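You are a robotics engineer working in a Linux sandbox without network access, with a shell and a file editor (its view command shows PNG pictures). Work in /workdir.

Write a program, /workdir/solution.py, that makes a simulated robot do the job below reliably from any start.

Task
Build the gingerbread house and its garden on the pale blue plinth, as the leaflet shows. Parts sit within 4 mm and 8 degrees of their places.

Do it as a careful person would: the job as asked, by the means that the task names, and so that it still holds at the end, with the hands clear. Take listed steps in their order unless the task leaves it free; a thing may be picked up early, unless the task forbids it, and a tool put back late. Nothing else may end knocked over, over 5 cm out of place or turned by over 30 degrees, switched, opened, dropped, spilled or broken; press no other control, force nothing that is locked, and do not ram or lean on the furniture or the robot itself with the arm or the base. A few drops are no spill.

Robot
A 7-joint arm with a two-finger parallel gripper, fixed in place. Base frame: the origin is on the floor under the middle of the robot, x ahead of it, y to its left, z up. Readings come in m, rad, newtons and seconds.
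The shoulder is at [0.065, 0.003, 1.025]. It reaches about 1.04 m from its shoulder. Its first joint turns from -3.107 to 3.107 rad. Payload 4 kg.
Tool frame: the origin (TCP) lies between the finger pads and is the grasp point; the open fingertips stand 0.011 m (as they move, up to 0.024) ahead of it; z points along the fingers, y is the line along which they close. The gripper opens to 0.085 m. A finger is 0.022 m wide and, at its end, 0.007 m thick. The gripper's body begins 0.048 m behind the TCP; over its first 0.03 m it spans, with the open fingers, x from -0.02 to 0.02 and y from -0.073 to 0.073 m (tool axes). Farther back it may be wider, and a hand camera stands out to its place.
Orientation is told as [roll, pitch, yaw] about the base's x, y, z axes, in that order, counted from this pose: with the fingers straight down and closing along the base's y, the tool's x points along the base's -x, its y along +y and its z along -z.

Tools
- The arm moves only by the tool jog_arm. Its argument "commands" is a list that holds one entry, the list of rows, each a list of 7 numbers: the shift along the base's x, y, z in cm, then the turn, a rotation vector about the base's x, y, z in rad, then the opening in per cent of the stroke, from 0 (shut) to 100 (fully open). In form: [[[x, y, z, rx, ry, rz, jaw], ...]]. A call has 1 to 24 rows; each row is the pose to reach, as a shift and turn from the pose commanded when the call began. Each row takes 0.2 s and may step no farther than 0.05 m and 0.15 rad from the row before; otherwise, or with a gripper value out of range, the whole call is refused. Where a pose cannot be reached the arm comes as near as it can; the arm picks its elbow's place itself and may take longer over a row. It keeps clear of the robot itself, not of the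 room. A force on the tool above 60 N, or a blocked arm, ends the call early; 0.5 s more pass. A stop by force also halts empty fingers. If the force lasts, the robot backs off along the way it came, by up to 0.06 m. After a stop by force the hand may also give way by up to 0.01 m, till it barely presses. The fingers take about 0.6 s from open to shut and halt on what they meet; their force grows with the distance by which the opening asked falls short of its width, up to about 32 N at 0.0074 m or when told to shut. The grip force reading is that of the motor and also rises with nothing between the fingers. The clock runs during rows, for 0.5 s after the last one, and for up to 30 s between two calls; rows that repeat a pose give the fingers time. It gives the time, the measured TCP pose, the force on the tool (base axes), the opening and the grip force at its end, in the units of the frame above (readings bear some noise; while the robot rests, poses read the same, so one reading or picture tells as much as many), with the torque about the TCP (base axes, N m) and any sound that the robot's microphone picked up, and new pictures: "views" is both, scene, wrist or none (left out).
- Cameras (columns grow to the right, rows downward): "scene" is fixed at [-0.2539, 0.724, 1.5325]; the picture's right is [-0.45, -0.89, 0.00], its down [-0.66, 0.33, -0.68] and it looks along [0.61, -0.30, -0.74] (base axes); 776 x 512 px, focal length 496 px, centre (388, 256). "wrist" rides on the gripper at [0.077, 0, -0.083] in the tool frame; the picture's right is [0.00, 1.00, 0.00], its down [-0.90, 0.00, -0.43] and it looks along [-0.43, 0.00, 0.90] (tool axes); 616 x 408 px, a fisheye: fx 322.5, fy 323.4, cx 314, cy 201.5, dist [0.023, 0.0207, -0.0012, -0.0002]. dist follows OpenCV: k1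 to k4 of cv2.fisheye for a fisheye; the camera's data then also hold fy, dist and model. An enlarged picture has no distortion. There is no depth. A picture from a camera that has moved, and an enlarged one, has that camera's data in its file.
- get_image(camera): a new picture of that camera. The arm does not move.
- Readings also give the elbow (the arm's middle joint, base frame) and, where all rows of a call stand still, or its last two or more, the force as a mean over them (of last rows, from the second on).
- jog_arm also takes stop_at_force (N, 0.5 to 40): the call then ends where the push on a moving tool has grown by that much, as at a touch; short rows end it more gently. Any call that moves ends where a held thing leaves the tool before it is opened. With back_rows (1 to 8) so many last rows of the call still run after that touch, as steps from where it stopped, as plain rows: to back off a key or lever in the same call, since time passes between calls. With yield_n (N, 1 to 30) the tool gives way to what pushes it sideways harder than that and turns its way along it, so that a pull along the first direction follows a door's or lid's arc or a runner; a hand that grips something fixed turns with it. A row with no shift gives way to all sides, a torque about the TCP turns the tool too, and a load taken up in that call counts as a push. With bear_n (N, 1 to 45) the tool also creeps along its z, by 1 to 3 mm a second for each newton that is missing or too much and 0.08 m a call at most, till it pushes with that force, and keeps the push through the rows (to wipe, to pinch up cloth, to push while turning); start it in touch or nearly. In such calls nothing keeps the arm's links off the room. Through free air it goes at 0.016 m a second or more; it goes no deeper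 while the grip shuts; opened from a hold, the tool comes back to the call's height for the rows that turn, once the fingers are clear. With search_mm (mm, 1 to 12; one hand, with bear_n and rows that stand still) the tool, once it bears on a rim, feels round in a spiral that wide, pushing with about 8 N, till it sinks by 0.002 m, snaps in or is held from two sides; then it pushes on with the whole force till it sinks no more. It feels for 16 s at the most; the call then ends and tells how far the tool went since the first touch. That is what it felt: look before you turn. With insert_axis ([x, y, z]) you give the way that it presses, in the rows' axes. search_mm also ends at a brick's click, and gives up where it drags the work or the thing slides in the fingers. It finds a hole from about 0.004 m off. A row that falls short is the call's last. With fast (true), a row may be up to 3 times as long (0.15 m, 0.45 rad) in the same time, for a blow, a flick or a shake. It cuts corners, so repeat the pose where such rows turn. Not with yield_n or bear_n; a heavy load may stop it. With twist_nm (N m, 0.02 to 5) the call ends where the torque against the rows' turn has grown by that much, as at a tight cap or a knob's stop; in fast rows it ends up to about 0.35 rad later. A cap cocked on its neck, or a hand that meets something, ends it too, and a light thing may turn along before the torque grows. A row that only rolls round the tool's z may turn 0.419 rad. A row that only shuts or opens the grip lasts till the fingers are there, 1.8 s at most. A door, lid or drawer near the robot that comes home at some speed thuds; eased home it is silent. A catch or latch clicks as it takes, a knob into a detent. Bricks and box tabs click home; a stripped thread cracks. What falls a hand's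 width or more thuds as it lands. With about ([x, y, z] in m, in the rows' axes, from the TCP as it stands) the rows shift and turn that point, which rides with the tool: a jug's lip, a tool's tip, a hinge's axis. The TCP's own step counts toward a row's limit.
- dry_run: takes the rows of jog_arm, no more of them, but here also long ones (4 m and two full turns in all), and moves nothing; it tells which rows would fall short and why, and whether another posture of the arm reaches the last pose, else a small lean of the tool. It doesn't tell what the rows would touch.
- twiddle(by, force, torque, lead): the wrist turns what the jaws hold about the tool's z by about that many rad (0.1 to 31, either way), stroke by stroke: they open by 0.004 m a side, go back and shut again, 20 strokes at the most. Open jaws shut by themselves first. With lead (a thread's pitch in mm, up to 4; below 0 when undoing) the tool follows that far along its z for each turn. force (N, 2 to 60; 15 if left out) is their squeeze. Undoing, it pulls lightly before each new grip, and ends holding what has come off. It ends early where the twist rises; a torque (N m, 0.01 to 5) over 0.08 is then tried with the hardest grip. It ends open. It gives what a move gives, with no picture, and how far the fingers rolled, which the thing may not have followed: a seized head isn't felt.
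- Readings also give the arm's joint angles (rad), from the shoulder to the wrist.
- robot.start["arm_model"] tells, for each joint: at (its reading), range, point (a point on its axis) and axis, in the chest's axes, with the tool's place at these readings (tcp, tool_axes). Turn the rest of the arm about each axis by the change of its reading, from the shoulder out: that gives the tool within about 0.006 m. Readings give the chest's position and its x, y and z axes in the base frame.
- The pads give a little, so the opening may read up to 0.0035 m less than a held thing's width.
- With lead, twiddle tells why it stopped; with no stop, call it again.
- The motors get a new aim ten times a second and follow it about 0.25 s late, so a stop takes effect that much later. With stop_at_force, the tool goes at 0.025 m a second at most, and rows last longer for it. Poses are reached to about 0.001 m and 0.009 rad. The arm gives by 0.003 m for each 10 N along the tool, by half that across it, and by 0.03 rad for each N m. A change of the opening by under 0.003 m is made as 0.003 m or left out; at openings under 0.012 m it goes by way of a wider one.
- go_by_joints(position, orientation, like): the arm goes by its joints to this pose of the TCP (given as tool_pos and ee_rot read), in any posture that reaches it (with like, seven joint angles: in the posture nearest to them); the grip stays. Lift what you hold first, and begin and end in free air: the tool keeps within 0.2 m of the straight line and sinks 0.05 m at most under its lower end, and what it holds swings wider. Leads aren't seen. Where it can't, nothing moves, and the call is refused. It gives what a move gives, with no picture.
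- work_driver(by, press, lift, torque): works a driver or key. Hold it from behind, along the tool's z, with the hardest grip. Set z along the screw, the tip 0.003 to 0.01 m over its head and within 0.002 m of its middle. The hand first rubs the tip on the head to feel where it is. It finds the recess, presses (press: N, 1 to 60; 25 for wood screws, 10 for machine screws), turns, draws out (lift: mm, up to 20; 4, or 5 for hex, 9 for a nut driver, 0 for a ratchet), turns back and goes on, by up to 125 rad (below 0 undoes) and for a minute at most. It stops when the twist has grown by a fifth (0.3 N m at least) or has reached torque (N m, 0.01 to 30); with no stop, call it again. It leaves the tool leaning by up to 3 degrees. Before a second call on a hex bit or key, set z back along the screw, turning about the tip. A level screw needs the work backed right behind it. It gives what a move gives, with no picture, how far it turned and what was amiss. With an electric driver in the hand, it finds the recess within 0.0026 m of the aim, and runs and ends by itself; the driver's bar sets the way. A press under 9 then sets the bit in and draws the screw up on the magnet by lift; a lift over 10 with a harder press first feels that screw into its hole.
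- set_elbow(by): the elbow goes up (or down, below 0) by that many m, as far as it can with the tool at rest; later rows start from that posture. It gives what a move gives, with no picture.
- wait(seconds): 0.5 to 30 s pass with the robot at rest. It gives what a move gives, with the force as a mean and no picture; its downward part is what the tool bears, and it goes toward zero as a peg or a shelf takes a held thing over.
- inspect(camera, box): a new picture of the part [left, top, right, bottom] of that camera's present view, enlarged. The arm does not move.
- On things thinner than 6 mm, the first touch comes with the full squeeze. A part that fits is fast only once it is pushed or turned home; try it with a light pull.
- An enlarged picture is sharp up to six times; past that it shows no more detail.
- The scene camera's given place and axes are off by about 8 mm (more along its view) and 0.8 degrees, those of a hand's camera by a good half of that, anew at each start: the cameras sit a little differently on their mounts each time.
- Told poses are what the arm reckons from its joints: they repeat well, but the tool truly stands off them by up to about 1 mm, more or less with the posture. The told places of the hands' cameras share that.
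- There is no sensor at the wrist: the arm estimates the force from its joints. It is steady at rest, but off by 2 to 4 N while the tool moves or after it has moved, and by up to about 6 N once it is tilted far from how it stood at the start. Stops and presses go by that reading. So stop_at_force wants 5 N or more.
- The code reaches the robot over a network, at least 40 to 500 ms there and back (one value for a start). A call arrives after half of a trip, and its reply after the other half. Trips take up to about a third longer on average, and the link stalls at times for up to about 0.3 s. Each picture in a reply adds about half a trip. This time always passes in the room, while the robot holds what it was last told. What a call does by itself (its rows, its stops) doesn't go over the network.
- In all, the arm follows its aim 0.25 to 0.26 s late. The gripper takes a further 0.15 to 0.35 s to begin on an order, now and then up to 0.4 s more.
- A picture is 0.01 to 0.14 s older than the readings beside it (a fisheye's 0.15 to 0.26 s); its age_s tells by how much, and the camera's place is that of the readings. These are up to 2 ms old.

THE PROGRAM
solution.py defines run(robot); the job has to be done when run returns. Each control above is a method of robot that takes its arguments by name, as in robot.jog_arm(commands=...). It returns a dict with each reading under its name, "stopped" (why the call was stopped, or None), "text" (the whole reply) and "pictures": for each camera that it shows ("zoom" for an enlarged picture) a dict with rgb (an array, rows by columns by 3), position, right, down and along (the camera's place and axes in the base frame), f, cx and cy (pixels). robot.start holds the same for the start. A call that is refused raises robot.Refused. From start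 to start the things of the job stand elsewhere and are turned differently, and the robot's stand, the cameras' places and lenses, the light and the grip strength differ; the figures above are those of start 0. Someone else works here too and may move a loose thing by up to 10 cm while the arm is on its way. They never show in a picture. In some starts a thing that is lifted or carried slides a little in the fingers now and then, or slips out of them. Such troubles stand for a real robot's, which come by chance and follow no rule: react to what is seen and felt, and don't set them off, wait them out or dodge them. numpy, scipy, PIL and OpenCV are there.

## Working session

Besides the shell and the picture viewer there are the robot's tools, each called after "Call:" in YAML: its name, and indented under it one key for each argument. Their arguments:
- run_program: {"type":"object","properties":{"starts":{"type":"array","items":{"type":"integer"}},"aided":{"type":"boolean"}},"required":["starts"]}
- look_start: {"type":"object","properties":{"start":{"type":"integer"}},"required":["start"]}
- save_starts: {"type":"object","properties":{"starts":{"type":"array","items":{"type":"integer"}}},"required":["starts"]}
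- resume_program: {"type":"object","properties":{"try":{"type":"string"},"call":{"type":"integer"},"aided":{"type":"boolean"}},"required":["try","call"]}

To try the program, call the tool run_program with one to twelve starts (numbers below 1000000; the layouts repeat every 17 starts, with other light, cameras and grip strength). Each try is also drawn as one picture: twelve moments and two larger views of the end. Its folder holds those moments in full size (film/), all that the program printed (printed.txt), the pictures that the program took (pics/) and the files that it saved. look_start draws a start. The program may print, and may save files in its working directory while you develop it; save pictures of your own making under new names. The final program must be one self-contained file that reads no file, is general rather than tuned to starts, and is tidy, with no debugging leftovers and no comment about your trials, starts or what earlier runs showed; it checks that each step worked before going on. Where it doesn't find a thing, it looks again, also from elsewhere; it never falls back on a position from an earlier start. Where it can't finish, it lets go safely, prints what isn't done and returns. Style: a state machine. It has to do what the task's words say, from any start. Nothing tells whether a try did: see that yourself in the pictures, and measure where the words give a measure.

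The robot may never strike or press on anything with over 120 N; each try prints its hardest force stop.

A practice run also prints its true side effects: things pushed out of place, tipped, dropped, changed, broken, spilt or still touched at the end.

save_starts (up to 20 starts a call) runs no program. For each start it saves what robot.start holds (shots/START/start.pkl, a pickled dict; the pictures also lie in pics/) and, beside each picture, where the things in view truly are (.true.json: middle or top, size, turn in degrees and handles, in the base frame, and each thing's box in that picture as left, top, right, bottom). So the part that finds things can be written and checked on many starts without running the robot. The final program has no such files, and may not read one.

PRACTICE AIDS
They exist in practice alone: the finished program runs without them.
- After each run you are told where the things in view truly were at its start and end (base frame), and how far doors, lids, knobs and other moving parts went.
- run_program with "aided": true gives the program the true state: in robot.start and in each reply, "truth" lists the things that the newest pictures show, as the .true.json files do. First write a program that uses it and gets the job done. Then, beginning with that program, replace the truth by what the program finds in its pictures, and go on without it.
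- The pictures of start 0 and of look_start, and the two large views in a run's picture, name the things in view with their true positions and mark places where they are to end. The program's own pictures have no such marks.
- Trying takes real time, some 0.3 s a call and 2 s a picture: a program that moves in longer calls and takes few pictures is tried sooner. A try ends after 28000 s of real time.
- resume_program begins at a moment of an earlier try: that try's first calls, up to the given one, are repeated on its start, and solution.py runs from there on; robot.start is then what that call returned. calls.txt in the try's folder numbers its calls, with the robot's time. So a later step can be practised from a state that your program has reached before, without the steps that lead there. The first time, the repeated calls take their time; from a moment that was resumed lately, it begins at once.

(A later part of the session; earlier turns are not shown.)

```bash
cd /workdir && cat src/e_arm.py src/f_parts.py
```

```text
# ---------------------------------------------------------------------------------------------------- the arm

DOWN = np.diag([-1.0, 1.0, -1.0])
UPPER_ARM, FOREARM, WRIST, LONGEST = 0.4208, 0.3144, 0.3095, 0.729
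STROKE = 85.0
ARM_LINKS = [Shape([(lathed([(60, -60), (60, length / MM + 60)], 8), "white")]) for length in (UPPER_ARM, FOREARM)]


class Stopped(Exception):
    """A move ended before its goal."""


class Arm:
    """Moves the tool and keeps its commanded pose (`aim`) beside the latest readings."""

    def __init__(self, robot):
        self.robot = robot
        model = robot.start["arm_model"]
        self.ranges = np.array(model["range"])
        self.shoulder = np.array(robot.start["chest position"]) + [*model["point"][0][:2], model["point"][1][2]]
        self._read(robot.start)
        self.aim, self.opening, self.arrivals = self.pose, STROKE, 0

    def _read(self, reply):
        self.pose = frame(reply["tool_pos"], Rotation.from_euler("xyz", reply["ee_rot"]).as_matrix() @ DOWN)
        self.joints, self.elbow = np.array(reply["joint angles"]), np.array(reply["elbow"])
        self.force = np.array(reply["contact_force"])
        self.width, self.squeeze = reply["gripper_width"] / MM, reply["grip_force"]
        if reply["stopped"]:
            self.aim, self.arrivals = self.pose, 0
            raise Stopped(reply["stopped"])

    def joints_for(self, pose):
        """Joint angles that reach a pose with the elbow at its highest."""
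        reach = pose[:3, 3] - WRIST * pose[:3, 2] - self.shoulder
        bend = math.acos(np.clip((reach @ reach - UPPER_ARM ** 2 - FOREARM ** 2) / (2 * UPPER_ARM * FOREARM), -1, 1))
        heading = math.atan2(reach[1], reach[0])
        lift = (math.atan2(math.hypot(*reach[:2]), reach[2])
                - math.atan2(FOREARM * math.sin(bend), UPPER_ARM + FOREARM * math.cos(bend)))
        rest = (turn(UP * heading) @ turn(Y_AXIS * (lift + bend))).T @ pose[:3, :3]
        roll, flex = -math.atan2(rest[1, 2], rest[0, 2]), math.acos(np.clip(rest[2, 2], -1, 1))
        spin = math.pi - math.atan2(rest[2, 1], -rest[2, 0])
        if abs(roll) > 1.9:
            roll, flex, spin = wrapped(roll + math.pi), -flex, spin + math.pi
        return np.array([heading, lift, 0, bend, roll, flex, wrapped(spin)])

    def slack(self, pose):
        """How far, in rad, the joints stay from their limits and the elbow from being straight, at a pose.

        The last joint is left out: a small swing of the elbow makes up for what it lacks of a whole turn.
        """
        joints = self.joints_for(pose)
        return min((joints - self.ranges[:, 0])[:6].min(), (self.ranges[:, 1] - joints)[:6].min(), joints[3] - 0.2)

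    def within_reach(self, pose):
        """A pose, drawn in toward the shoulder if the arm would have to be straight for it."""
        reach = pose[:3, 3] - WRIST * pose[:3, 2] - self.shoulder
        spare = math.sqrt(LONGEST ** 2 - reach[2] ** 2) - math.hypot(*reach[:2])
        return shifted(pose, unit(reach * [1, 1, 0]) * min(0.0, spare))

    def course(self, start, goal):
        """Poses on the straight line to a goal, turning the way round that the joints allow."""
        first, last = self.joints_for(start), self.joints_for(goal)
        first, last = (np.array([j[0], j[1] + j[3], j[5] * math.sin(j[4]), j[5] * math.cos(j[4]), j[4] + j[6]])
                       for j in (first, last))
        twist = self.joints[4] + self.joints[6]
        first[4] = twist + wrapped(first[4] - twist)
        count = 1 + int(max(np.linalg.norm(goal[:3, 3] - start[:3, 3]) / 0.02, np.abs(last - first).max() / 0.15))
        poses = []
        for share in np.linspace(0, 1, count + 1)[1:]:
            heading, dip, *flex, twist = first + share * (last - first)
            rotation = turn(UP * heading) @ turn(Y_AXIS * dip) @ turn([*flex, 0]) @ turn(UP * (math.pi - twist))
            poses.append(self.within_reach(frame(start[:3, 3] + share * (goal[:3, 3] - start[:3, 3]), rotation)))
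        return poses

    def links(self):
        """The upper arm and the forearm where they now are."""
        ends = [self.shoulder, self.elbow, placed(self.pose, -WRIST * UP)]
        return [Body(link, frame(start, turn(turn_between(UP, end - start))))
                for link, start, end in zip(ARM_LINKS, ends, ends[1:])]

    def _jog(self, poses, **options):
        rows = [[*(pose[:3, 3] - self.aim[:3, 3]) * 100, *turn_of(pose[:3, :3] @ self.aim[:3, :3].T),
                 100 * self.opening / STROKE] for pose in poses]
        self._read(self.robot.jog_arm(commands=[np.array(rows).tolist()], **options))
        self.aim = poses[-1]

    def follow(self, poses, speed=0.18, **options):
        """Goes through the poses, starting and stopping softly; tells whether the tool got to the last one."""
        poses = [self.aim, *poses]
        rows_to = np.cumsum([0] + [max(np.linalg.norm(b[:3, 3] - a[:3, 3]) / (0.2 * speed),
                                       np.linalg.norm(turn_of(b[:3, :3] @ a[:3, :3].T)) / 0.11, 1e-6)
                                   for a, b in zip(poses, poses[1:])])
        positions = interp1d(rows_to, [pose[:3, 3] for pose in poses], axis=0)
        rotations = Slerp(rows_to, Rotation.from_matrix([pose[:3, :3] for pose in poses]))
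        stops = np.linspace(0, rows_to[-1], math.ceil(rows_to[-1] / 20) + 1)
        for begin, end in zip(stops, stops[1:]):
            steps = np.r_[0.35, 0.7, np.ones(max(0, math.ceil(end - begin - 2.1))), 0.7, 0.35]
            marks = np.minimum(begin + np.cumsum(steps) / steps.sum() * (end - begin), rows_to[-1])
            self._jog([frame(positions(mark), rotations(mark).as_matrix()) for mark in marks], **options)
            miss = motion_of(inverse(self.aim) @ self.pose)
            if np.linalg.norm(miss[:3]) > 3 * MM or np.linalg.norm(miss[3:]) > 0.025:
                self.aim, self.arrivals = self.pose, 0
                return False
            if not options:
                self.arrivals += 1
                self.aim = self.aim @ motion(miss * max(0.08, 1 / (self.arrivals + 1)))
        return True

    def move(self, *poses, speed=0.12, **options):
        """Goes through the poses in straight lines."""
        if not self.follow(poses, speed, **options) and not self.follow(poses[-1:], speed / 2, **options):
            raise Stopped("the arm fell short of its goal")

    def travel(self, poses):
        """Goes a long way through free air, and keeps the elbow up."""
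        for _ in range(4):
            arrived = self.follow(poses)
            if abs(self.joints[2]) > 0.25 or not arrived:
                self._read(self.robot.set_elbow(by=0.4))
            if arrived:
                return
            misses = [np.linalg.norm(motion_of(inverse(pose) @ self.pose) * [5, 5, 5, 1, 1, 1]) for pose in poses]
            poses = poses[np.argmin(misses):]
        self.swing(poses[-1])

    def swing(self, goal):
        """Goes by the joints, into the posture with the elbow at its highest."""
        angles = Rotation.from_matrix(goal[:3, :3] @ DOWN).as_euler("xyz")
        self._read(self.robot.go_by_joints(position=goal[:3, 3].tolist(), orientation=angles.tolist(),
                                           like=self.joints_for(goal).tolist()))
        self.aim = goal

    def grip(self, opening):
        """Drives the fingers to an opening in mm."""
        self.opening = opening
        self._jog([self.aim] * 3)

    def rest(self):
        """Lets the arm settle, so that the next picture shows it where the readings say."""
        self._jog([self.aim])


class Cameras:
    """Takes pictures and corrects them for how each camera truly sits and renders colours."""

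    def __init__(self, robot, arm):
        self.robot, self.arm = robot, arm
        self.lenses = {name: View(picture) for name, picture in robot.start["pictures"].items()}
        self.mount = inverse(arm.pose) @ self.lenses["wrist"].pose
        self.errors = {name: np.eye(4) for name in self.lenses}
        self.whites = dict.fromkeys(self.lenses)

    def _view(self, camera, picture):
        view, opening = View(picture), round(self.arm.width)
        view.pose, view.white = view.pose @ self.errors[camera], self.whites[camera]
        view.blockers = [Body(hand(opening, camera == "scene"), self.arm.pose)]
        view.blockers += self.arm.links() if camera == "scene" else []
        return view

    def whole(self, camera):
        return self._view(camera, self.robot.get_image(camera=camera)["pictures"][camera])

    def close_up(self, camera, points, least=90):
        """An enlarged picture that holds the points, or the whole picture if they lie outside it."""
        lens = self.lenses[camera]
        if camera == "wrist":
            lens.pose = self.arm.pose @ self.mount
        pixels = lens.project(placed(lens.pose @ inverse(lens.pose @ self.errors[camera]), points))
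        low, high = np.maximum(pixels.min(0), 0), np.minimum(pixels.max(0), lens.size)
        if (high - low).min() <= 0:
            return self.whole(camera)
        half = np.minimum(max((high - low).max() * 0.55, least / 2), lens.size / 2)
        middle = np.clip((low + high) / 2, half, lens.size - half)
        corners = [int(value) for value in (*middle - half, *middle + half)]
        return self._view(camera, self.robot.inspect(camera=camera, box=corners)["pictures"]["zoom"])

    def tool_for(self, target, distance, heading, tilt, above=0.12):
        """The tool's pose from which the wrist camera sees a target `above` rad over the middle of its picture.

        It looks from a distance, toward a heading and tilted from straight down by an angle.
        """
        level = turn(UP * heading)
        sight = level @ [math.sin(tilt), 0, -math.cos(tilt)]
        rotation = level @ turn(-Y_AXIS * (tilt + above)) @ np.array([[0, 1, 0], [1, 0, 0], [0, 0, -1.0]])
        return frame(target - distance * sight, rotation) @ inverse(self.mount)


# ---------------------------------------------------------------------------------------------------- the parts

Grasp = collections.namedtuple("Grasp", "pose width squeeze cost")
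Kind = collections.namedtuple("Kind", "shape colour grasps twins rests stages")
TAB_STAGES = (TAB_DEPTH + 4, TAB_DEPTH - 5, 0)


def grasps(width, squeeze, heights, leans=(0,), across=0, offsets=(0,), cost=0.0):
    """Ways to hold a part that is `width` mm wide, with the jaws driven to `squeeze` mm.

    The fingertips reach down to one of the heights, best the first, and the tool leans in the plane of its pads.
    """
    return [Grasp(at(yaw=across) @ at(x=offset, z=height, pitch=lean) @ at(yaw=side, roll=180)
                  @ at(z=-fingertip(width)), width, squeeze,
                  cost + (lean / 30) ** 2 + abs(height - heights[0]) / 5 + abs(offset) / 25)
            for height, lean, offset, side in itertools.product(
                heights, {sign * lean for lean in leans for sign in (1, -1)}, offsets, (0, 180))]


def spins(count):
    return [at(yaw=360 * k / count) for k in range(count)]


def plate_kind(shape, colour, heights, twins=1, stages=TAB_STAGES, offsets=(0,)):
    """Plates break in a hard grip, so the jaws only just close on them."""
    holds = grasps(PLATE, 6.15, heights, (0, 12, 22, 32, 42), offsets=offsets)
    return Kind(shape, colour, holds, spins(twins), [at(roll=90)], stages)


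def gumdrop_kind(shape, colour):
    holds = grasps(18, 16, (12,), (0, 12)) + grasps(18, 16, (14,), (22,)) + grasps(18, 16, (10.5,), (35, 48, 56))
    return Kind(shape, colour, holds, spins(24), [at(), at(pitch=90)], (GUMDROP_DEPTH + 4, GUMDROP_DEPTH - 6))


GUMDROP_DEPTH = 13.0
WALLS = plate_kind(WALL, "ginger", (29, 35), 2, offsets=(0, 8, -8, 16, -16))
DARK_TREES = plate_kind(DARK_TREE, "fir", (26, 30), 2)
LIGHT_TREES = plate_kind(LIGHT_TREE, "lime", (51.5, 54), 2, (54, 43, 18, 0))
FENCES = plate_kind(FENCE, "wafer", (6, 10), 2)
CANDIES = Kind(CANDY, "icing", grasps(10, 8.5, (24,), (0, 15, 30, 48)), spins(24), [at(pitch=90)], TAB_STAGES)
PANELS = Kind(PANEL, "ginger", [grasp for across in (0, 45, 90, 135) for grasp in grasps(18, 16, (7.5,), across=across)],
              spins(2), [at()], (10, 0))
ROLLS = Kind(ROLL, "wafer", grasps(14, 10.5, (-3.5,), (0, 12), offsets=(0, 10, -10, 20, -20, 30, -30)), spins(2), [at()], (10, 0))
CHIMNEYS = Kind(CHIMNEY, "chocolate", grasps(22, 20.7, (20.5, 24), (0, 15, 45))
                + grasps(36, 34.7, (20.5, 16), (0, 15, 45), 90, cost=0.3), spins(2),
                [at(), at(roll=90), at(pitch=90), at(roll=180)], (23, 0))


class Part:
    """One part of the house: where the kit offers it and where it belongs, in the kit's frame, and where it is."""

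    def __init__(self, name, kind, goal, home=None):
        self.name, self.kind, self.shape, self.goal, self.home = name, kind, kind.shape, goal, home
        self.pose, self.held, self.done = None, None, False

    @property
    def body(self):
        return Body(self.shape, self.pose)


def parts_in_order():
    """The parts in the order of the leaflet's steps."""
    def racked(x, y):
        return at(x, y, -1, -90)

    def roof(side):
        return at(30, 0, RIDGE_Z, roll=-side * ROOF_SLOPE) @ at(y=side * 33.8)

    return [
        Part("door gable", plate_kind(DOOR_GABLE, "ginger", (63,)), at(-16, 0, 0, -90), racked(55, 235)),
        Part("window gable", plate_kind(WINDOW_GABLE, "ginger", (63,)), at(76, 0, 0, -90), racked(100, 235)),
        Part("right wall", WALLS, at(30, -46.5), racked(55, 360)),
        Part("left wall", WALLS, at(30, 46.5), racked(100, 360)),
        Part("left roof panel", PANELS, roof(1)),
        Part("right roof panel", PANELS, roof(-1)),
        Part("ridge roll", ROLLS, at(30, 0, 99)),
        Part("chimney", CHIMNEYS, at(62, 0, 89, 90)),
        Part("right dark tree half", DARK_TREES, at(40, -106, 0, -90), racked(10, 285)),
        Part("left dark tree half", DARK_TREES, at(40, 106, 0, -90), racked(10, 370)),
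        Part("left light tree half", LIGHT_TREES, at(40, 106), at(-120, -200, MAT_Z, -90)),
        Part("right light tree half", LIGHT_TREES, at(40, -106), at(-120, -285, MAT_Z, -90)),
        Part("door", plate_kind(DOOR, "crimson", (16, 20), 2, offsets=(0, 5, -5)), at(-40, -18), racked(10, 200)),
        Part("figure", plate_kind(FIGURE, "ginger", (28, 33)), at(-40, 75, 0, -90), racked(-35, 200)),
        Part("orange gumdrop", gumdrop_kind(ORANGE_GUMDROP, "orange"), at(-42, -70, -GUMDROP_DEPTH)),
        Part("purple gumdrop", gumdrop_kind(PURPLE_GUMDROP, "purple"), at(-42, -108, -GUMDROP_DEPTH)),
        Part("right candy stick", CANDIES, at(-86, -30), racked(-110, 330)),
        Part("left candy stick", CANDIES, at(-86, 30), racked(-110, 380)),
        Part("right fence", FENCES, at(-86, -75, 0, -90), racked(-35, 285)),
        Part("left fence", FENCES, at(-86, 75, 0, -90), racked(-35, 370))]


# The table, the mat, the rack, the candy sticks' stand, the light trees' stands and the roll's cradle.
FIXTURES = [Shape([(corners, "wood") for corners in pieces]) for pieces in (
    [box((-400, 500), 900, (-60, TABLE_Z))], [box((-170, 130), 420, (TABLE_Z, MAT_Z))],
    [box((-55, 120), (165, 410), (MAT_Z, -1))], [box((-130, -90), (310, 400), (MAT_Z, -1))],
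    [box(x, y, (MAT_Z, z)) + [-120, place, 0] for place in (-200, -285) for x, y, z in ((12, 3.5, 8), (10, 21, -11))],
    [box(2.5, 2.5, (MAT_Z, -12)) + [x, y, 0] for x in (-65, -45) for y in (-195, -275)])]


class Bench:
    """What is known of the kit on the table."""

    def __init__(self, kit):
        self.kit, self.parts = kit, parts_in_order()
        self.plinth = Body(PLINTH, kit)
        self.fixtures = [self.plinth] + [Body(shape, kit) for shape in FIXTURES]
        for part in self.parts:
            part.pose = None if part.home is None else kit @ part.home

    def point(self, x, y, z):
        return placed(self.kit, np.array([x, y, z]) * MM)

    def part_bodies(self, but=None):
        return [part.body for part in self.parts if part is not but and part.pose is not None]

    def bodies(self, but=None):
        return self.fixtures + self.part_bodies(but)

    def leaflet(self, behind=()):
        """The space that is left to the leaflet, which leans back behind the mat and behind the given points."""
        foot = max([130, *(placed(inverse(self.kit), point)[0] / MM + 12 for point in behind)])
        return Body(LEAFLET_SPACE, self.kit @ at(foot, 0, TABLE_Z))

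    def ground(self, point):
        """The point on the plinth, the rack, the mat or the table that lies under or over a point."""
        x, y, _ = placed(inverse(self.kit), point)
        shapes = [body.shape for body in self.fixtures[:5]]
        top = max([TABLE_Z * MM] + [shape.high[2] for shape in shapes
                                    if (shape.low[:2] < (x, y)).all() and (shape.high[:2] > (x, y)).all()])
        return placed(self.kit, [x, y, top])

    def sightings(self, part, views, around=None, count=5):
        """The places where the pictures best agree on a patch of the part's colour, over the table or near a point."""
        cell, others = 4 * MM, self.part_bodies(part)
        xs, ys = np.arange(-0.25, 0.28, cell), np.arange(-0.64, 0.64, cell)
        if around is not None:
            xs, ys = (np.arange(-0.16, 0.16, cell) + middle for middle in placed(inverse(self.kit), around)[:2])
        plane, votes, voters = self.kit @ at(z=-7), 0.0, 0.5
        for view in views:
            logs, inside = view.flattened(view.logs, plane, xs, ys)
            free = inside * view.flattened(view.free_of(others), plane, xs, ys)[0]
            votes, voters = votes + free * likeness(logs - view.white, part.kind.colour), voters + free
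        size, grid = np.sort(part.shape.high - part.shape.low), np.stack(np.meshgrid(xs, ys), -1)
        chart = cv2.GaussianBlur(votes / voters, (0, 0), 0.25 * size[1] / cell)
        for _ in range(count):
            strength, place = chart.max(), grid.reshape(-1, 2)[chart.argmax()]
            if strength < 0.06:
                return
            for _ in range(6):
                patch = np.linalg.norm(grid - place, axis=2) < part.shape.radius + 2 * cell
                place = np.average(grid[patch], 0, np.maximum(chart[patch] - 0.4 * strength, 1e-9))
            chart[patch | (chart == strength)] = 0
            yield self.ground(placed(plane, [*place, 0]))

    def resting_fit(self, part, views, place):
        """The best fit of the part at rest near a place, in any of the ways that it can lie, and its merit."""
        others, shape = self.bodies(part), part.shape
        views = [view for view in views if view.sees(place[None] + 10 * MM * UP, others)[0]]
        views = sorted(views, key=lambda view: np.linalg.norm(view.eye - place) / view.focal[0])[:5]
        steps = np.linspace(-1, 1, 5) * max(7 * MM, 0.2 * shape.radius)
        shifts = np.array(list(itertools.product(steps, steps, [0])))
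        best = 0.0, None
        for rest in part.kind.rests if views else ():
            middle, lowest = placed(rest, shape.middle), placed(rest, shape.corners)[:, 2].min()
            poses = [frame(place) @ spin @ frame([-middle[0], -middle[1], -lowest]) @ rest for spin in spins(24)]
            scores = np.array([agreement(Body(shape, pose), views, (), shifts) for pose in poses])
            for spin in np.argsort(-scores.max(1))[:3]:
                start = Body(shape, shifted(poses[spin], shifts[scores[spin].argmax()]))
                result = self.refit(start, views, others, 3.5)
                merit = result.quality * agreement(Body(shape, result.pose), views, others)[0]
                if merit > best[0]:
                    best = merit, result.pose
        return best

    @staticmethod
    def refit(body, views, others, mm):
        """Fits a part that rests on the table, and may lie so many mm from where it is thought to be."""
        prior = spread(mm, mm, min(mm, 2), 3.5, 3.5, 2 * mm)
        result = fit(body, views, prior, others, frame(body.middle))
        return result._replace(pose=levelled(body.shape, result.pose))

    def locate(self, part, views, around=None):
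        """Finds a part in the pictures; tells whether it did."""
        merit, pose = max([(0.0, None)] + [self.resting_fit(part, views, place)
                                           for place in self.sightings(part, views, around)], key=lambda pair: pair[0])
        part.pose = pose if merit > 0.3 else None
        return part.pose is not None
```

```bash
cd /workdir && cat src/h_plan.py src/i_builder.py
```

```text
# ---------------------------------------------------------------------------------------------------- planning

CLEAR, ROOMY, TIGHT = 15 * MM, 8 * MM, 0.6 * MM
Pick = collections.namedtuple("Pick", "cost tool opening")
Place = collections.namedtuple("Place", "cost goal route retreat opening")
Plan = collections.namedtuple("Plan", "cost grasp pick place stages final")


def crowding(movers, bodies):
    """A cost that grows as the movers come near the bodies, and is prohibitive where they touch."""
    distances = gaps(movers, bodies, ROOMY)
    return 3 * ((1 - distances / ROOMY) ** 2).sum() + 100 * (distances.min() < TIGHT)


def cheapest(options, bound=100.0):
    """The cheapest outcome under a bound; each option is a least cost and a function that works out the rest."""
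    best = None
    for least, work_out in sorted(options, key=lambda option: option[0]):
        if least >= bound:
            break
        outcome = work_out(least)
        if outcome is not None and outcome.cost < bound:
            best, bound = outcome, outcome.cost
    return best


class Planner:
    """Chooses grasps, ways and viewpoints that the arm reaches and that keep the hand off everything else."""

    def __init__(self, arm, cameras, bench):
        self.arm, self.cameras, self.bench = arm, cameras, bench

    def strain(self, tool):
        """A cost that grows as the joints come near their limits, at a pose and over it."""
        slack = min(self.arm.slack(tool), self.arm.slack(shifted(tool, 0.08 * UP)))
        wound = abs(self.arm.joints_for(tool)[6]) > 2.9
        return 100 if slack < 0.08 else 6 * max(0.0, 0.45 - slack) + 0.7 * wound

    def pick(self, part, grasp, bound):
        """The best way to come down on a part with a grasp."""
        bodies = self.bench.bodies(part) + [self.bench.leaflet(placed(part.pose, part.shape.corners))]

        def work_out(tool, opening, least):
            hands = [Body(hand(opening), shifted(tool, height * MM * UP)) for height in (0, 15, 35, 60)]
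            return Pick(least + crowding(hands, bodies), tool, opening)

        tools = [part.pose @ twin @ grasp.pose for twin in part.kind.twins]
        return cheapest([(self.strain(tool) + 30 * tool[2, 1] ** 2 + extra,
                          functools.partial(work_out, tool, round(grasp.width + play)))
                         for tool in tools for play, extra in ((13, 0), (7, 0.5))], bound)

    def routes(self, goal, height):
        """Ways for a part to get over its goal: straight, from the front, or twisted between its neighbours."""
        entry, front = goal @ at(z=height), -45 * MM * self.bench.kit[:3, 0]
        return [(0.0, [entry @ at(z=25), entry]),
                (0.8, [shifted(entry, front + 20 * MM * UP), shifted(entry, front), entry]),
                *[(0.8, [entry @ at(z=60, yaw=twist), entry @ at(yaw=twist), entry]) for twist in (25, -25)]]

    def place(self, part, grasp, goal, stages, bound):
        """The best way to bring a part to a goal with a grasp, and to leave it there."""
        bodies = self.bench.bodies(part) + [self.bench.leaflet()]
        opening = round(grasp.width + 9)

        def bring(goal, route, least):
            poses = [*route[:-1], *[shifted(route[0], rise * MM * UP) for rise in (25, 50)]]
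            hands = [Body(hand(round(grasp.width)), pose @ grasp.pose) for pose in route + poses[-2:]]
            unseen = 1 - self.visible(part, route[-1], route[-1] @ grasp.pose)
            cost = crowding(hands, bodies) + crowding([Body(part.shape, pose) for pose in poses], bodies)
            return Place(least + cost + 3 * unseen, goal, route, None, opening)

        def leave(place, retreat, least):
            tool = place.goal @ at(z=stages[-1]) @ grasp.pose
            hands = [Body(hand(opening), shifted(tool, retreat * share + rise * MM * UP))
                     for share, rise in ((0, 0), (0.3, 0), (0.6, 0), (1, 0), (1, 25), (1, 50))]
            return place._replace(cost=least + crowding(hands, bodies), retreat=retreat)

        def work_out(goal, least):
            tool = goal @ at(z=stages[-1]) @ grasp.pose
            if gaps([Body(hand(opening), tool)], bodies, ROOMY).min() < TIGHT:
                return None
            place = cheapest([(least + extra + self.strain(route[0] @ grasp.pose) / 2, functools.partial(bring, goal, route))
                              for extra, route in self.routes(goal, stages[0])], bound)
            ways = [goal[:3, 2], -tool[:3, 2], -self.bench.kit[:3, 0]]
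            return place and cheapest([(place.cost + 0.1 * rank, functools.partial(leave, place, way * 45 * MM))
                                       for rank, way in enumerate(ways) if abs(way @ tool[:3, 1]) < 0.05], bound)

        goals = [goal @ twin for twin in part.kind.twins]
        return cheapest([(self.strain(goal @ grasp.pose), functools.partial(work_out, goal)) for goal in goals], bound)

    def visible(self, part, pose, tool):
        """The share of a part at a pose that the rest of the kit leaves open to the wrist camera."""
        points = placed(pose, part.shape.cloud[::len(part.shape.cloud) // 40 + 1])
        eye = (tool @ self.cameras.mount)[:3, 3]
        return 1 - np.any([body.hides(points, eye) for body in self.bench.part_bodies(part)], 0).mean()

    def transfer(self, part, goal, stages, final):
        """The best plan for taking a part to a goal, or None."""
        def work_out(grasp, least):
            pick = self.pick(part, grasp, 100 - least)
            place = pick and self.place(part, grasp, goal, stages, 100 - least - pick.cost)
            return place and Plan(least + pick.cost + place.cost, grasp, pick, place, stages, final)

        return cheapest([(grasp.cost, functools.partial(work_out, grasp)) for grasp in part.kind.grasps])

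    def plan(self, part):
        """A plan that takes a part to its place or, failing that, sets it down handier on a free spot of the mat."""
        plan = self.transfer(part, self.bench.kit @ part.goal, part.kind.stages, True)
        spots = [self.bench.point(x, y, MAT_Z) for x, y in ((30, -260), (30, -360), (-138, 90), (-138, -90), (-115, 230))]
        spot = max(spots, key=lambda point: min(0.09, *(np.linalg.norm(body.middle - point) - body.shape.radius
                                                        for body in self.bench.part_bodies(part))))
        for rest in part.kind.rests:
            if plan is None and abs(rest[2, :3] @ part.pose[2, :3]) < 0.8:
                lowest = placed(rest, part.shape.corners)[:, 2].min()
                plan = self.transfer(part, frame(spot - lowest * UP, self.bench.kit[:3, :3]) @ rest, (12, 0), False)
        return plan

    def viewpoints(self, target, distance, count, part=None):
        """Tool poses from which the wrist camera sees a point from well different directions."""
        bodies, options = self.bench.bodies(), []
        for heading, tilt in itertools.product(np.arange(0, 360, 20) * DEG, (0.1, 0.35, 0.6, 0.8)):
            tool = self.cameras.tool_for(target, distance, heading, tilt)
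            if self.arm.slack(tool) > 0.15 and abs(self.arm.joints_for(tool)[6]) < 2.9:
                options.append((abs(tilt - 0.4), unit(target - (tool @ self.cameras.mount)[:3, 3]), tool))
        Viewpoint = collections.namedtuple("Viewpoint", "cost sight tool")

        def work_out(sight, tool, least):
            room = gaps([Body(hand(round(self.arm.opening)), tool)], [*bodies, self.bench.leaflet([target])], 0.02)
            unseen = 0 if part is None else 1 - self.visible(part, part.pose, tool)
            return Viewpoint(least + 4 * unseen + 100 * (room.min() < 0.02), sight, tool)

        chosen, joints = [], self.arm.joints
        for _ in range(count):
            best = cheapest([(cost + 0.15 * np.abs(self.arm.joints_for(tool) - joints).max()
                              + sum(4 * max(0.0, 0.65 - np.linalg.norm(sight - other.sight)) for other in chosen),
                              functools.partial(work_out, sight, tool)) for cost, sight, tool in options])
            if best is not None:
                chosen.append(best)
                joints = self.arm.joints_for(best.tool)
        return [viewpoint.tool for viewpoint in chosen]

    def crossing(self, goal, carried):
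        """The lowest arch on which the hand, with what it carries, gets from over where it is to over a goal."""
        bodies, shapes = self.bench.bodies(carried), [(hand(round(self.arm.opening)), np.eye(4))]
        if carried is not None:
            shapes.append((carried.shape, carried.held))
        tools, rises = [self.arm.aim, *self.arm.course(self.arm.aim, goal)], []
        for tool in tools:
            for rise in np.arange(0, 0.25, 0.008):
                raised = self.arm.within_reach(shifted(tool, rise * UP))
                if gaps([Body(shape, raised @ offset) for shape, offset in shapes], bodies, CLEAR).min() >= CLEAR:
                    break
            rises.append(rise)
        arch = np.array(rises)
        for first, last in itertools.combinations(range(len(arch)), 2):
            arch[first:last + 1] = np.maximum(arch[first:last + 1], np.linspace(rises[first], rises[last], last - first + 1))
        return [self.arm.within_reach(shifted(tool, rise * UP)) for tool, rise in zip(tools, arch)]


# ---------------------------------------------------------------------------------------------------- the job

PLINTH_TOP = np.array(list(itertools.product(range(-95, 96, 10), range(-130, 131, 10), [0]))) * MM
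GENTLY = {"speed": 0.025, "stop_at_force": 12}
MOST_ATTEMPTS = 5


class Builder:
    """The state machine.  Each state is a method that does one step, checks it, and returns the next state."""

    def __init__(self, robot):
        self.robot = robot
        self.arm = Arm(robot)
        self.cameras = Cameras(robot, self.arm)
        self.kit = self.bench = self.planner = None
        self.part = self.plan = None
        self.holding, self.drift = False, np.eye(4)
        self.attempts, self.tries = collections.Counter(), collections.Counter()

    def run(self):
        state = self.find_kit
        while state is not None:
            try:
                state = state()
            except (Stopped, self.robot.Refused) as trouble:
                state = functools.partial(self.recover, trouble)

    def again(self, what, most):
        """Counts one more try at something, and tells whether that is still allowed."""
        self.tries[what] += 1
        return self.tries[what] <= most

    # ------------------------------------------------------------------------------------------------ helpers

    def heading_of(self, point):
        x, y, _ = point - self.arm.shoulder
        return math.atan2(y, x)

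    def stand_by(self, heading):
        """Brings the tool high over the table, toward a heading, with the elbow up."""
        side = -math.copysign(1, self.arm.joints[6])
        for reach, twist in itertools.product((0.44, 0.5), (1.2, 0.6, 2.0, -1.2)):
            goal = frame(self.arm.shoulder + [reach * math.cos(heading), reach * math.sin(heading), 0.03],
                         turn(UP * (heading + side * twist)) @ DOWN)
            with contextlib.suppress(self.robot.Refused):
                return self.arm.swing(goal)
        return self.arm.travel(self.arm.course(self.arm.aim, goal))

    def go(self, goal):
        """Takes the hand up, across and down to a pose, clear of everything."""
        first, *arch = self.planner.crossing(goal, self.part if self.holding else None)
        if first[2, 3] > self.arm.aim[2, 3] + 1 * MM:
            self.arm.move(first)
        self.arm.travel(arch)
        if np.linalg.norm(arch[-1][:3, 3] - goal[:3, 3]) > 0.1 * MM:
            self.arm.move(goal)

    def balance(self, camera, views):
        """Takes the plinth's blue as the reference for a camera's colours."""
        points, bodies = placed(self.kit, PLINTH_TOP), self.bench.part_bodies() if self.bench else ()
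        pixels = [view.project(points[view.sees(points, bodies)]) for view in views]
        logs = [view.sample(view.logs, seen[None])[0] for view, seen in zip(views, pixels) if len(seen)]
        self.cameras.whites[camera] = np.median(np.vstack(logs), 0)
        for view in views:
            view.white = self.cameras.whites[camera]

    def look_around(self, target, distance, count, part=None):
        """Wrist pictures of a point from several sides; enlarged ones if they are of a part."""
        views = []
        for tool in self.planner.viewpoints(target, distance, count, part):
            self.go(tool)
            self.arm.rest()
            views.append(self.cameras.whole("wrist") if part is None else self.close_up("wrist", part.body, 0.02))
        return views

    def close_up(self, camera, body, margin=0.008):
        corners = box(*zip(body.shape.low - margin, body.shape.high + margin))
        return self.cameras.close_up(camera, placed(body.pose, corners))

    def merit(self, result, views):
        """How well a fit of the present part is borne out by both edges and colours."""
        return result.quality * agreement(Body(self.part.shape, result.pose), views, self.bench.bodies(self.part))[0]

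    # ------------------------------------------------------------------------------------------------ getting ready

    def find_kit(self):
        """Finds the plinth roughly, in the scene camera's picture or else in the wrist camera's."""
        heading = self.heading_of(self.arm.pose[:3, 3])
        for camera, change in (("scene", None), ("scene", 0.8), ("wrist", None), ("scene", -0.8), ("wrist", None)):
            if change is not None:
                self.stand_by(heading + change)
            result = find_plinth(self.cameras.whole(camera), self.arm.shoulder, range(0, 360, 5))
            if result.quality > 0.68:
                self.kit = result.pose
                return self.calibrate
        return self.finish

    def calibrate(self):
        """Looks at the plinth from five sides, to learn just where it is and how the wrist camera sits."""
        self.stand_by(self.heading_of(self.arm.pose[:3, 3]))
        side, tools, views, plinths = -math.copysign(1, self.arm.joints[6]), [], [], []
        for heading, tilt in ((90, 0.15), (70, 0.7), (180, 0.3), (-90, 0.15), (-70, 0.7)):
            middle = self.kit[:3, 3]
            tool = self.cameras.tool_for(middle, 0.29, self.heading_of(middle) + side * heading * DEG, tilt)
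            self.arm.travel(self.arm.course(self.arm.aim, tool))
            self.arm.rest()
            view = self.cameras.whole("wrist")
            result = fit(Body(PLINTH, self.kit), [view], spread(6, 6, 6, 1, 1, 1))
            if result.quality < 0.68:
                yaw = round(math.atan2(self.kit[1, 0], self.kit[0, 0]) / DEG)
                result = find_plinth(view, self.arm.shoulder, (yaw - 3, yaw, yaw + 3))
            result = fit(Body(PLINTH, result.pose), [view], spread(2, 2, 2, 0.7, 0.7, 0.7))
            if result.quality > 0.68:
                self.kit = result.pose
                tools.append(view.pose @ inverse(self.cameras.mount))
                views.append(view)
                plinths.append(result.pose)
        error, self.kit, residual = calibrate(tools, views, plinths, self.cameras.mount) if len(views) > 3 else (None, None, 1)
        if residual > 1 * MM:
            return self.find_kit if self.again("calibration", 2) else self.finish
        self.cameras.errors["wrist"] = error
        for view in views:
            view.pose = view.pose @ error
        self.balance("wrist", views)
        self.bench = Bench(self.kit)
        self.planner = Planner(self.arm, self.cameras, self.bench)
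        return functools.partial(self.survey, views)

    def register_scene(self):
        """Learns from the plinth how the scene camera sits, if it now has a good view of it."""
        view = self.close_up("scene", self.bench.plinth, 0.025)
        bodies, top = self.bench.part_bodies(), placed(self.kit, PLINTH_TOP)
        yaw = round(math.atan2(self.kit[1, 0], self.kit[0, 0]) / DEG)
        result = find_plinth(view, self.arm.shoulder, (yaw - 3, yaw, yaw + 3))
        result = fit(Body(PLINTH, result.pose), [view], spread(2, 2, 4, 0.7, 0.7, 0.7))
        correction = self.kit @ inverse(result.pose)
        view.pose, told = correction @ view.pose, view.pose
        if result.quality > 0.65 and view.sees(top, bodies).mean() > 0.75:
            self.cameras.errors["scene"] = self.cameras.errors["scene"] @ inverse(told) @ view.pose
            self.balance("scene", [view])

    def survey(self, views=()):
        """Looks over the whole table for the parts that lie loose."""
        views = list(views)
        for side in (1, -1):
            views += self.look_around(self.bench.point(0, side * 330, MAT_Z), 0.38, 2)
            if self.cameras.whites["scene"] is None:
                self.register_scene()
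            if self.cameras.whites["scene"] is not None:
                views.append(self.cameras.close_up("scene", placed(self.kit, box(210, 230, 20) * MM - [0, side * 0.3, 0])))
        for part in self.bench.parts:
            if part.pose is None:
                self.bench.locate(part, views)
        return self.choose

    # ------------------------------------------------------------------------------------------------ one part

    def choose(self):
        """Takes up the first part that is not in its place yet."""
        self.part = next((part for part in self.bench.parts if not part.done), None)
        if self.part is None:
            return self.review
        self.attempts[self.part.name] += 1
        if self.attempts[self.part.name] > MOST_ATTEMPTS:
            return self.finish
        self.tries = collections.Counter(review=self.tries["review"])
        if self.part.pose is None:
            return self.search
        return self.reach if self.part.home is not None and self.attempts[self.part.name] == 1 else self.examine

    def search(self, around=None):
        """Looks for the part near a point, and then all over the table."""
        self.part.pose = None
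        if around is not None:
            around = self.bench.ground(around)
            if self.bench.locate(self.part, self.look_around(around, 0.3, 3), around):
                return self.examine
        views = [view for x, y in ((0, -380), (0, -130), (0, 130), (0, 380))
                 for view in self.look_around(self.bench.point(x, y, MAT_Z), 0.34, 2)]
        return self.examine if self.bench.locate(self.part, views) else self.choose

    def examine(self):
        """Measures the part from close by, from two sides."""
        part, place = self.part, self.part.body.middle
        views = self.look_around(place, 0.2, 2, part)
        result = self.bench.refit(part.body, views, self.bench.bodies(part), 2.5)
        merit, pose = self.merit(result, views), result.pose
        if merit < 0.4:
            merit, pose = max((merit, pose), self.bench.resting_fit(part, views, self.bench.ground(place)),
                              key=lambda pair: pair[0])
        if merit < 0.3:
            return functools.partial(self.search, place) if self.again("search", 3) else self.choose
        part.pose = pose
        return self.reach

    def sight_part(self):
        """Measures the part under the hand again; tells whether it is still there."""
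        part = self.part
        self.arm.rest()
        view = self.close_up("wrist", part.body)
        result = fit(part.body, [view], spread(1.2, 1.2, 0.4, 1, 1, 2), self.bench.bodies(part), frame(part.body.middle))
        if self.merit(result, [view]) < 0.2:
            return False
        part.pose = result.pose
        return True

    def reach(self):
        """Plans the part's move, and brings the open fingers down on both sides of it."""
        part = self.part
        self.plan = self.planner.plan(part)
        if self.plan is None:
            return self.choose
        pick = self.plan.pick
        hold = inverse(part.pose) @ pick.tool
        self.arm.opening = pick.opening
        self.go(shifted(pick.tool, 45 * MM * UP))
        if not self.sight_part():
            return self.examine if self.again("reach", 3) else self.choose
        self.arm.move(shifted(part.pose @ hold, 32 * MM * UP), part.pose @ hold, **GENTLY)
        if not self.sight_part():
            self.arm.move(shifted(self.arm.aim, 50 * MM * UP))
            return self.examine if self.again("reach", 3) else self.choose
        return self.grip

    def grip(self):
        """Closes the fingers on the part and lifts it."""
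        part, grasp = self.part, self.plan.grasp
        for enough in (2.4, 2.2, 2.0, 1.7, 1.2):
            self.arm.grip(grasp.squeeze)
            if self.arm.squeeze > enough:
                break
            self.arm.grip(grasp.width + 6)
        else:
            return self.let_go
        held = inverse(self.arm.pose) @ part.pose
        twins = [inverse(grasp.pose) @ inverse(twin) for twin in part.kind.twins]
        nearest = min(range(len(twins)), key=lambda k: np.linalg.norm(turn_of((inverse(twins[k]) @ held)[:3, :3])))
        part.held = held @ part.kind.twins[nearest]
        self.holding = True
        self.arm.move(shifted(self.arm.aim, 32 * MM * UP), **GENTLY)
        return self.carry

    def carry(self):
        """Carries the part to where its way into its place begins."""
        self.go(self.plan.place.route[0] @ inverse(self.part.held))
        return self.approach

    def sight_held(self):
        """Measures the part in the hand, and the hand over the plinth; tells whether the part is still held."""
        part, arm = self.part, self.arm
        arm.rest()
        if arm.squeeze < 0.5:
            return False
        others, whole = self.bench.bodies(part), self.cameras.whole("wrist")
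        part.pose = self.drift @ arm.pose @ part.held
        result = fit(self.bench.plinth, [whole], spread(0.7, 0.7, 0.7, 0.1, 0.1, 0.2), self.bench.part_bodies())
        self.drift = self.kit @ inverse(result.pose) if result.quality > 0.4 else np.eye(4)
        tool = self.drift @ arm.pose
        body = Body(part.shape, tool @ part.held)
        views = [self.close_up("wrist", body)]
        views[0].pose = self.drift @ views[0].pose
        if self.cameras.whites["scene"] is not None:
            views.append(self.close_up("scene", body))
        for view in views:
            view.blockers[0].pose = tool
        pads = tool @ at(z=fingertip(self.plan.grasp.width) - 8)
        for scale in (1, 3):
            result = fit(body, views, spread(1.5 * scale, 0.4, 1.5 * scale, 0.7, 2.5 * scale, 1.2), others, pads)
            if self.merit(result, views) > 0.25:
                part.pose, part.held = result.pose, inverse(tool) @ result.pose
                return True
        return arm.squeeze > 0.8

    def tool_at(self, pose):
        """The pose to tell the arm for the held part to be at a pose."""
        return inverse(self.drift) @ pose @ inverse(self.part.held)

    def approach(self):
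        """Brings the part right over its place."""
        if not self.sight_held():
            return self.lost
        for pose in self.plan.place.route:
            self.arm.move(self.tool_at(pose), speed=0.06, stop_at_force=12)
        return self.align

    def align(self):
        """Measures the part over its place until it stands true."""
        if not self.sight_held():
            return self.lost
        entry = self.plan.place.route[-1]
        miss = motion_of(inverse(entry) @ self.part.pose)
        if (np.linalg.norm(miss[:2]) > 1.2 * MM or np.linalg.norm(miss[3:]) > 2 * DEG) and self.again("align", 6):
            self.arm.move(self.tool_at(entry), **GENTLY)
            return self.align
        return self.insert

    def insert(self):
        """Lets the part down by stages, checking at each that it has gone in and not stayed on a rim."""
        goal, stages = self.plan.place.goal, self.plan.stages
        self.arm.move(self.tool_at(goal @ at(z=stages[0] - 1.5)), **GENTLY)
        for height in stages[1:]:
            self.arm.move(self.tool_at(goal @ at(z=height)), speed=0.012, stop_at_force=12)
            if not self.sight_held():
                return self.lost
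            if (inverse(goal) @ self.part.pose)[2, 3] > (height + 3) * MM:
                return self.withdraw
        return self.release

    def withdraw(self):
        """Lifts a part that did not go in, for another try."""
        goal = self.plan.place.goal
        rise = self.plan.stages[0] * MM - (inverse(goal) @ self.drift @ self.arm.pose @ self.part.held)[2, 3]
        self.arm.move(shifted(self.arm.aim, goal[:3, 2] * (rise + 1 * MM)), speed=0.03)
        return self.align if self.again("insert", 5) else self.release

    def release(self):
        """Opens the fingers and draws them off the part."""
        place = self.plan.place
        self.part.pose = self.drift @ self.arm.pose @ self.part.held
        self.holding = False
        self.arm.grip(place.opening)
        self.arm.move(shifted(self.arm.aim, place.retreat), speed=0.05, stop_at_force=12)
        return self.check if self.plan.final else self.examine

    def sits_right(self, part):
        """Whether a part is well within what the task allows of its place."""
        goal = self.kit @ part.goal
        miss = np.linalg.norm(part.body.middle - placed(goal, part.shape.middle))
        axes = [0] if part.shape is ROLL else [2] if len(part.kind.twins) > 2 else [0, 2]
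        return miss < 3 * MM and all(abs(goal[:3, axis] @ part.pose[:3, axis]) > math.cos(6 * DEG) for axis in axes)

    def check(self):
        """Looks whether the part has stayed in its place."""
        part = self.part
        self.arm.rest()
        views = [self.close_up("wrist", part.body)]
        if self.cameras.whites["scene"] is not None:
            views.append(self.close_up("scene", part.body))
        for _ in range(2):
            result = fit(part.body, views, spread(1.2, 1.2, 1.5, 2, 2, 2), self.bench.bodies(part))
            part.pose = result.pose
            part.done = self.merit(result, views) > 0.25 and self.sits_right(part)
            if part.done:
                break
            views = self.look_around(part.body.middle, 0.2, 2, part)
        return self.choose

    # ------------------------------------------------------------------------------------------------ trouble

    def let_go(self):
        """Opens the fingers where they are and lifts them clear."""
        self.holding = False
        self.arm.grip(self.plan.pick.opening)
        self.arm.move(shifted(self.arm.aim, 50 * MM * UP))
        return self.choose

    def lost(self):
        """The part has left the fingers."""
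        print(f"the {self.part.name} has left the fingers")
        self.holding, place = False, self.arm.pose[:3, 3]
        self.arm.grip(self.plan.pick.opening)
        self.arm.move(shifted(self.arm.aim, 50 * MM * UP))
        return functools.partial(self.search, place)

    def recover(self, trouble):
        """After a move that ended early: backs off, and goes on from what the hand then holds."""
        print(f"stopped: {trouble}")
        if not self.again("recovery", 6) or self.bench is None:
            return self.finish
        self.arm.move(shifted(self.arm.aim, 15 * MM * UP), speed=0.04)
        if not self.holding:
            self.arm.move(shifted(self.arm.aim, 40 * MM * UP))
            return self.choose
        return self.carry if self.arm.squeeze > 0.8 else self.lost

    # ------------------------------------------------------------------------------------------------ the end

    def review(self):
        return self.finish

    def finish(self):
        """Leaves the hand empty and clear of the house, and tells what is not done."""
        with contextlib.suppress(Stopped, self.robot.Refused):
            if self.bench is not None:
                self.go(self.planner.viewpoints(self.bench.point(-60, -250, 0), 0.36, 1)[0])
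        missing = [part.name for part in (self.bench.parts if self.bench else parts_in_order()) if not part.done]
        print(f"not done: {', '.join(missing)}" if missing else "the house and its garden are built")


def run(robot):
    Builder(robot).run()
```

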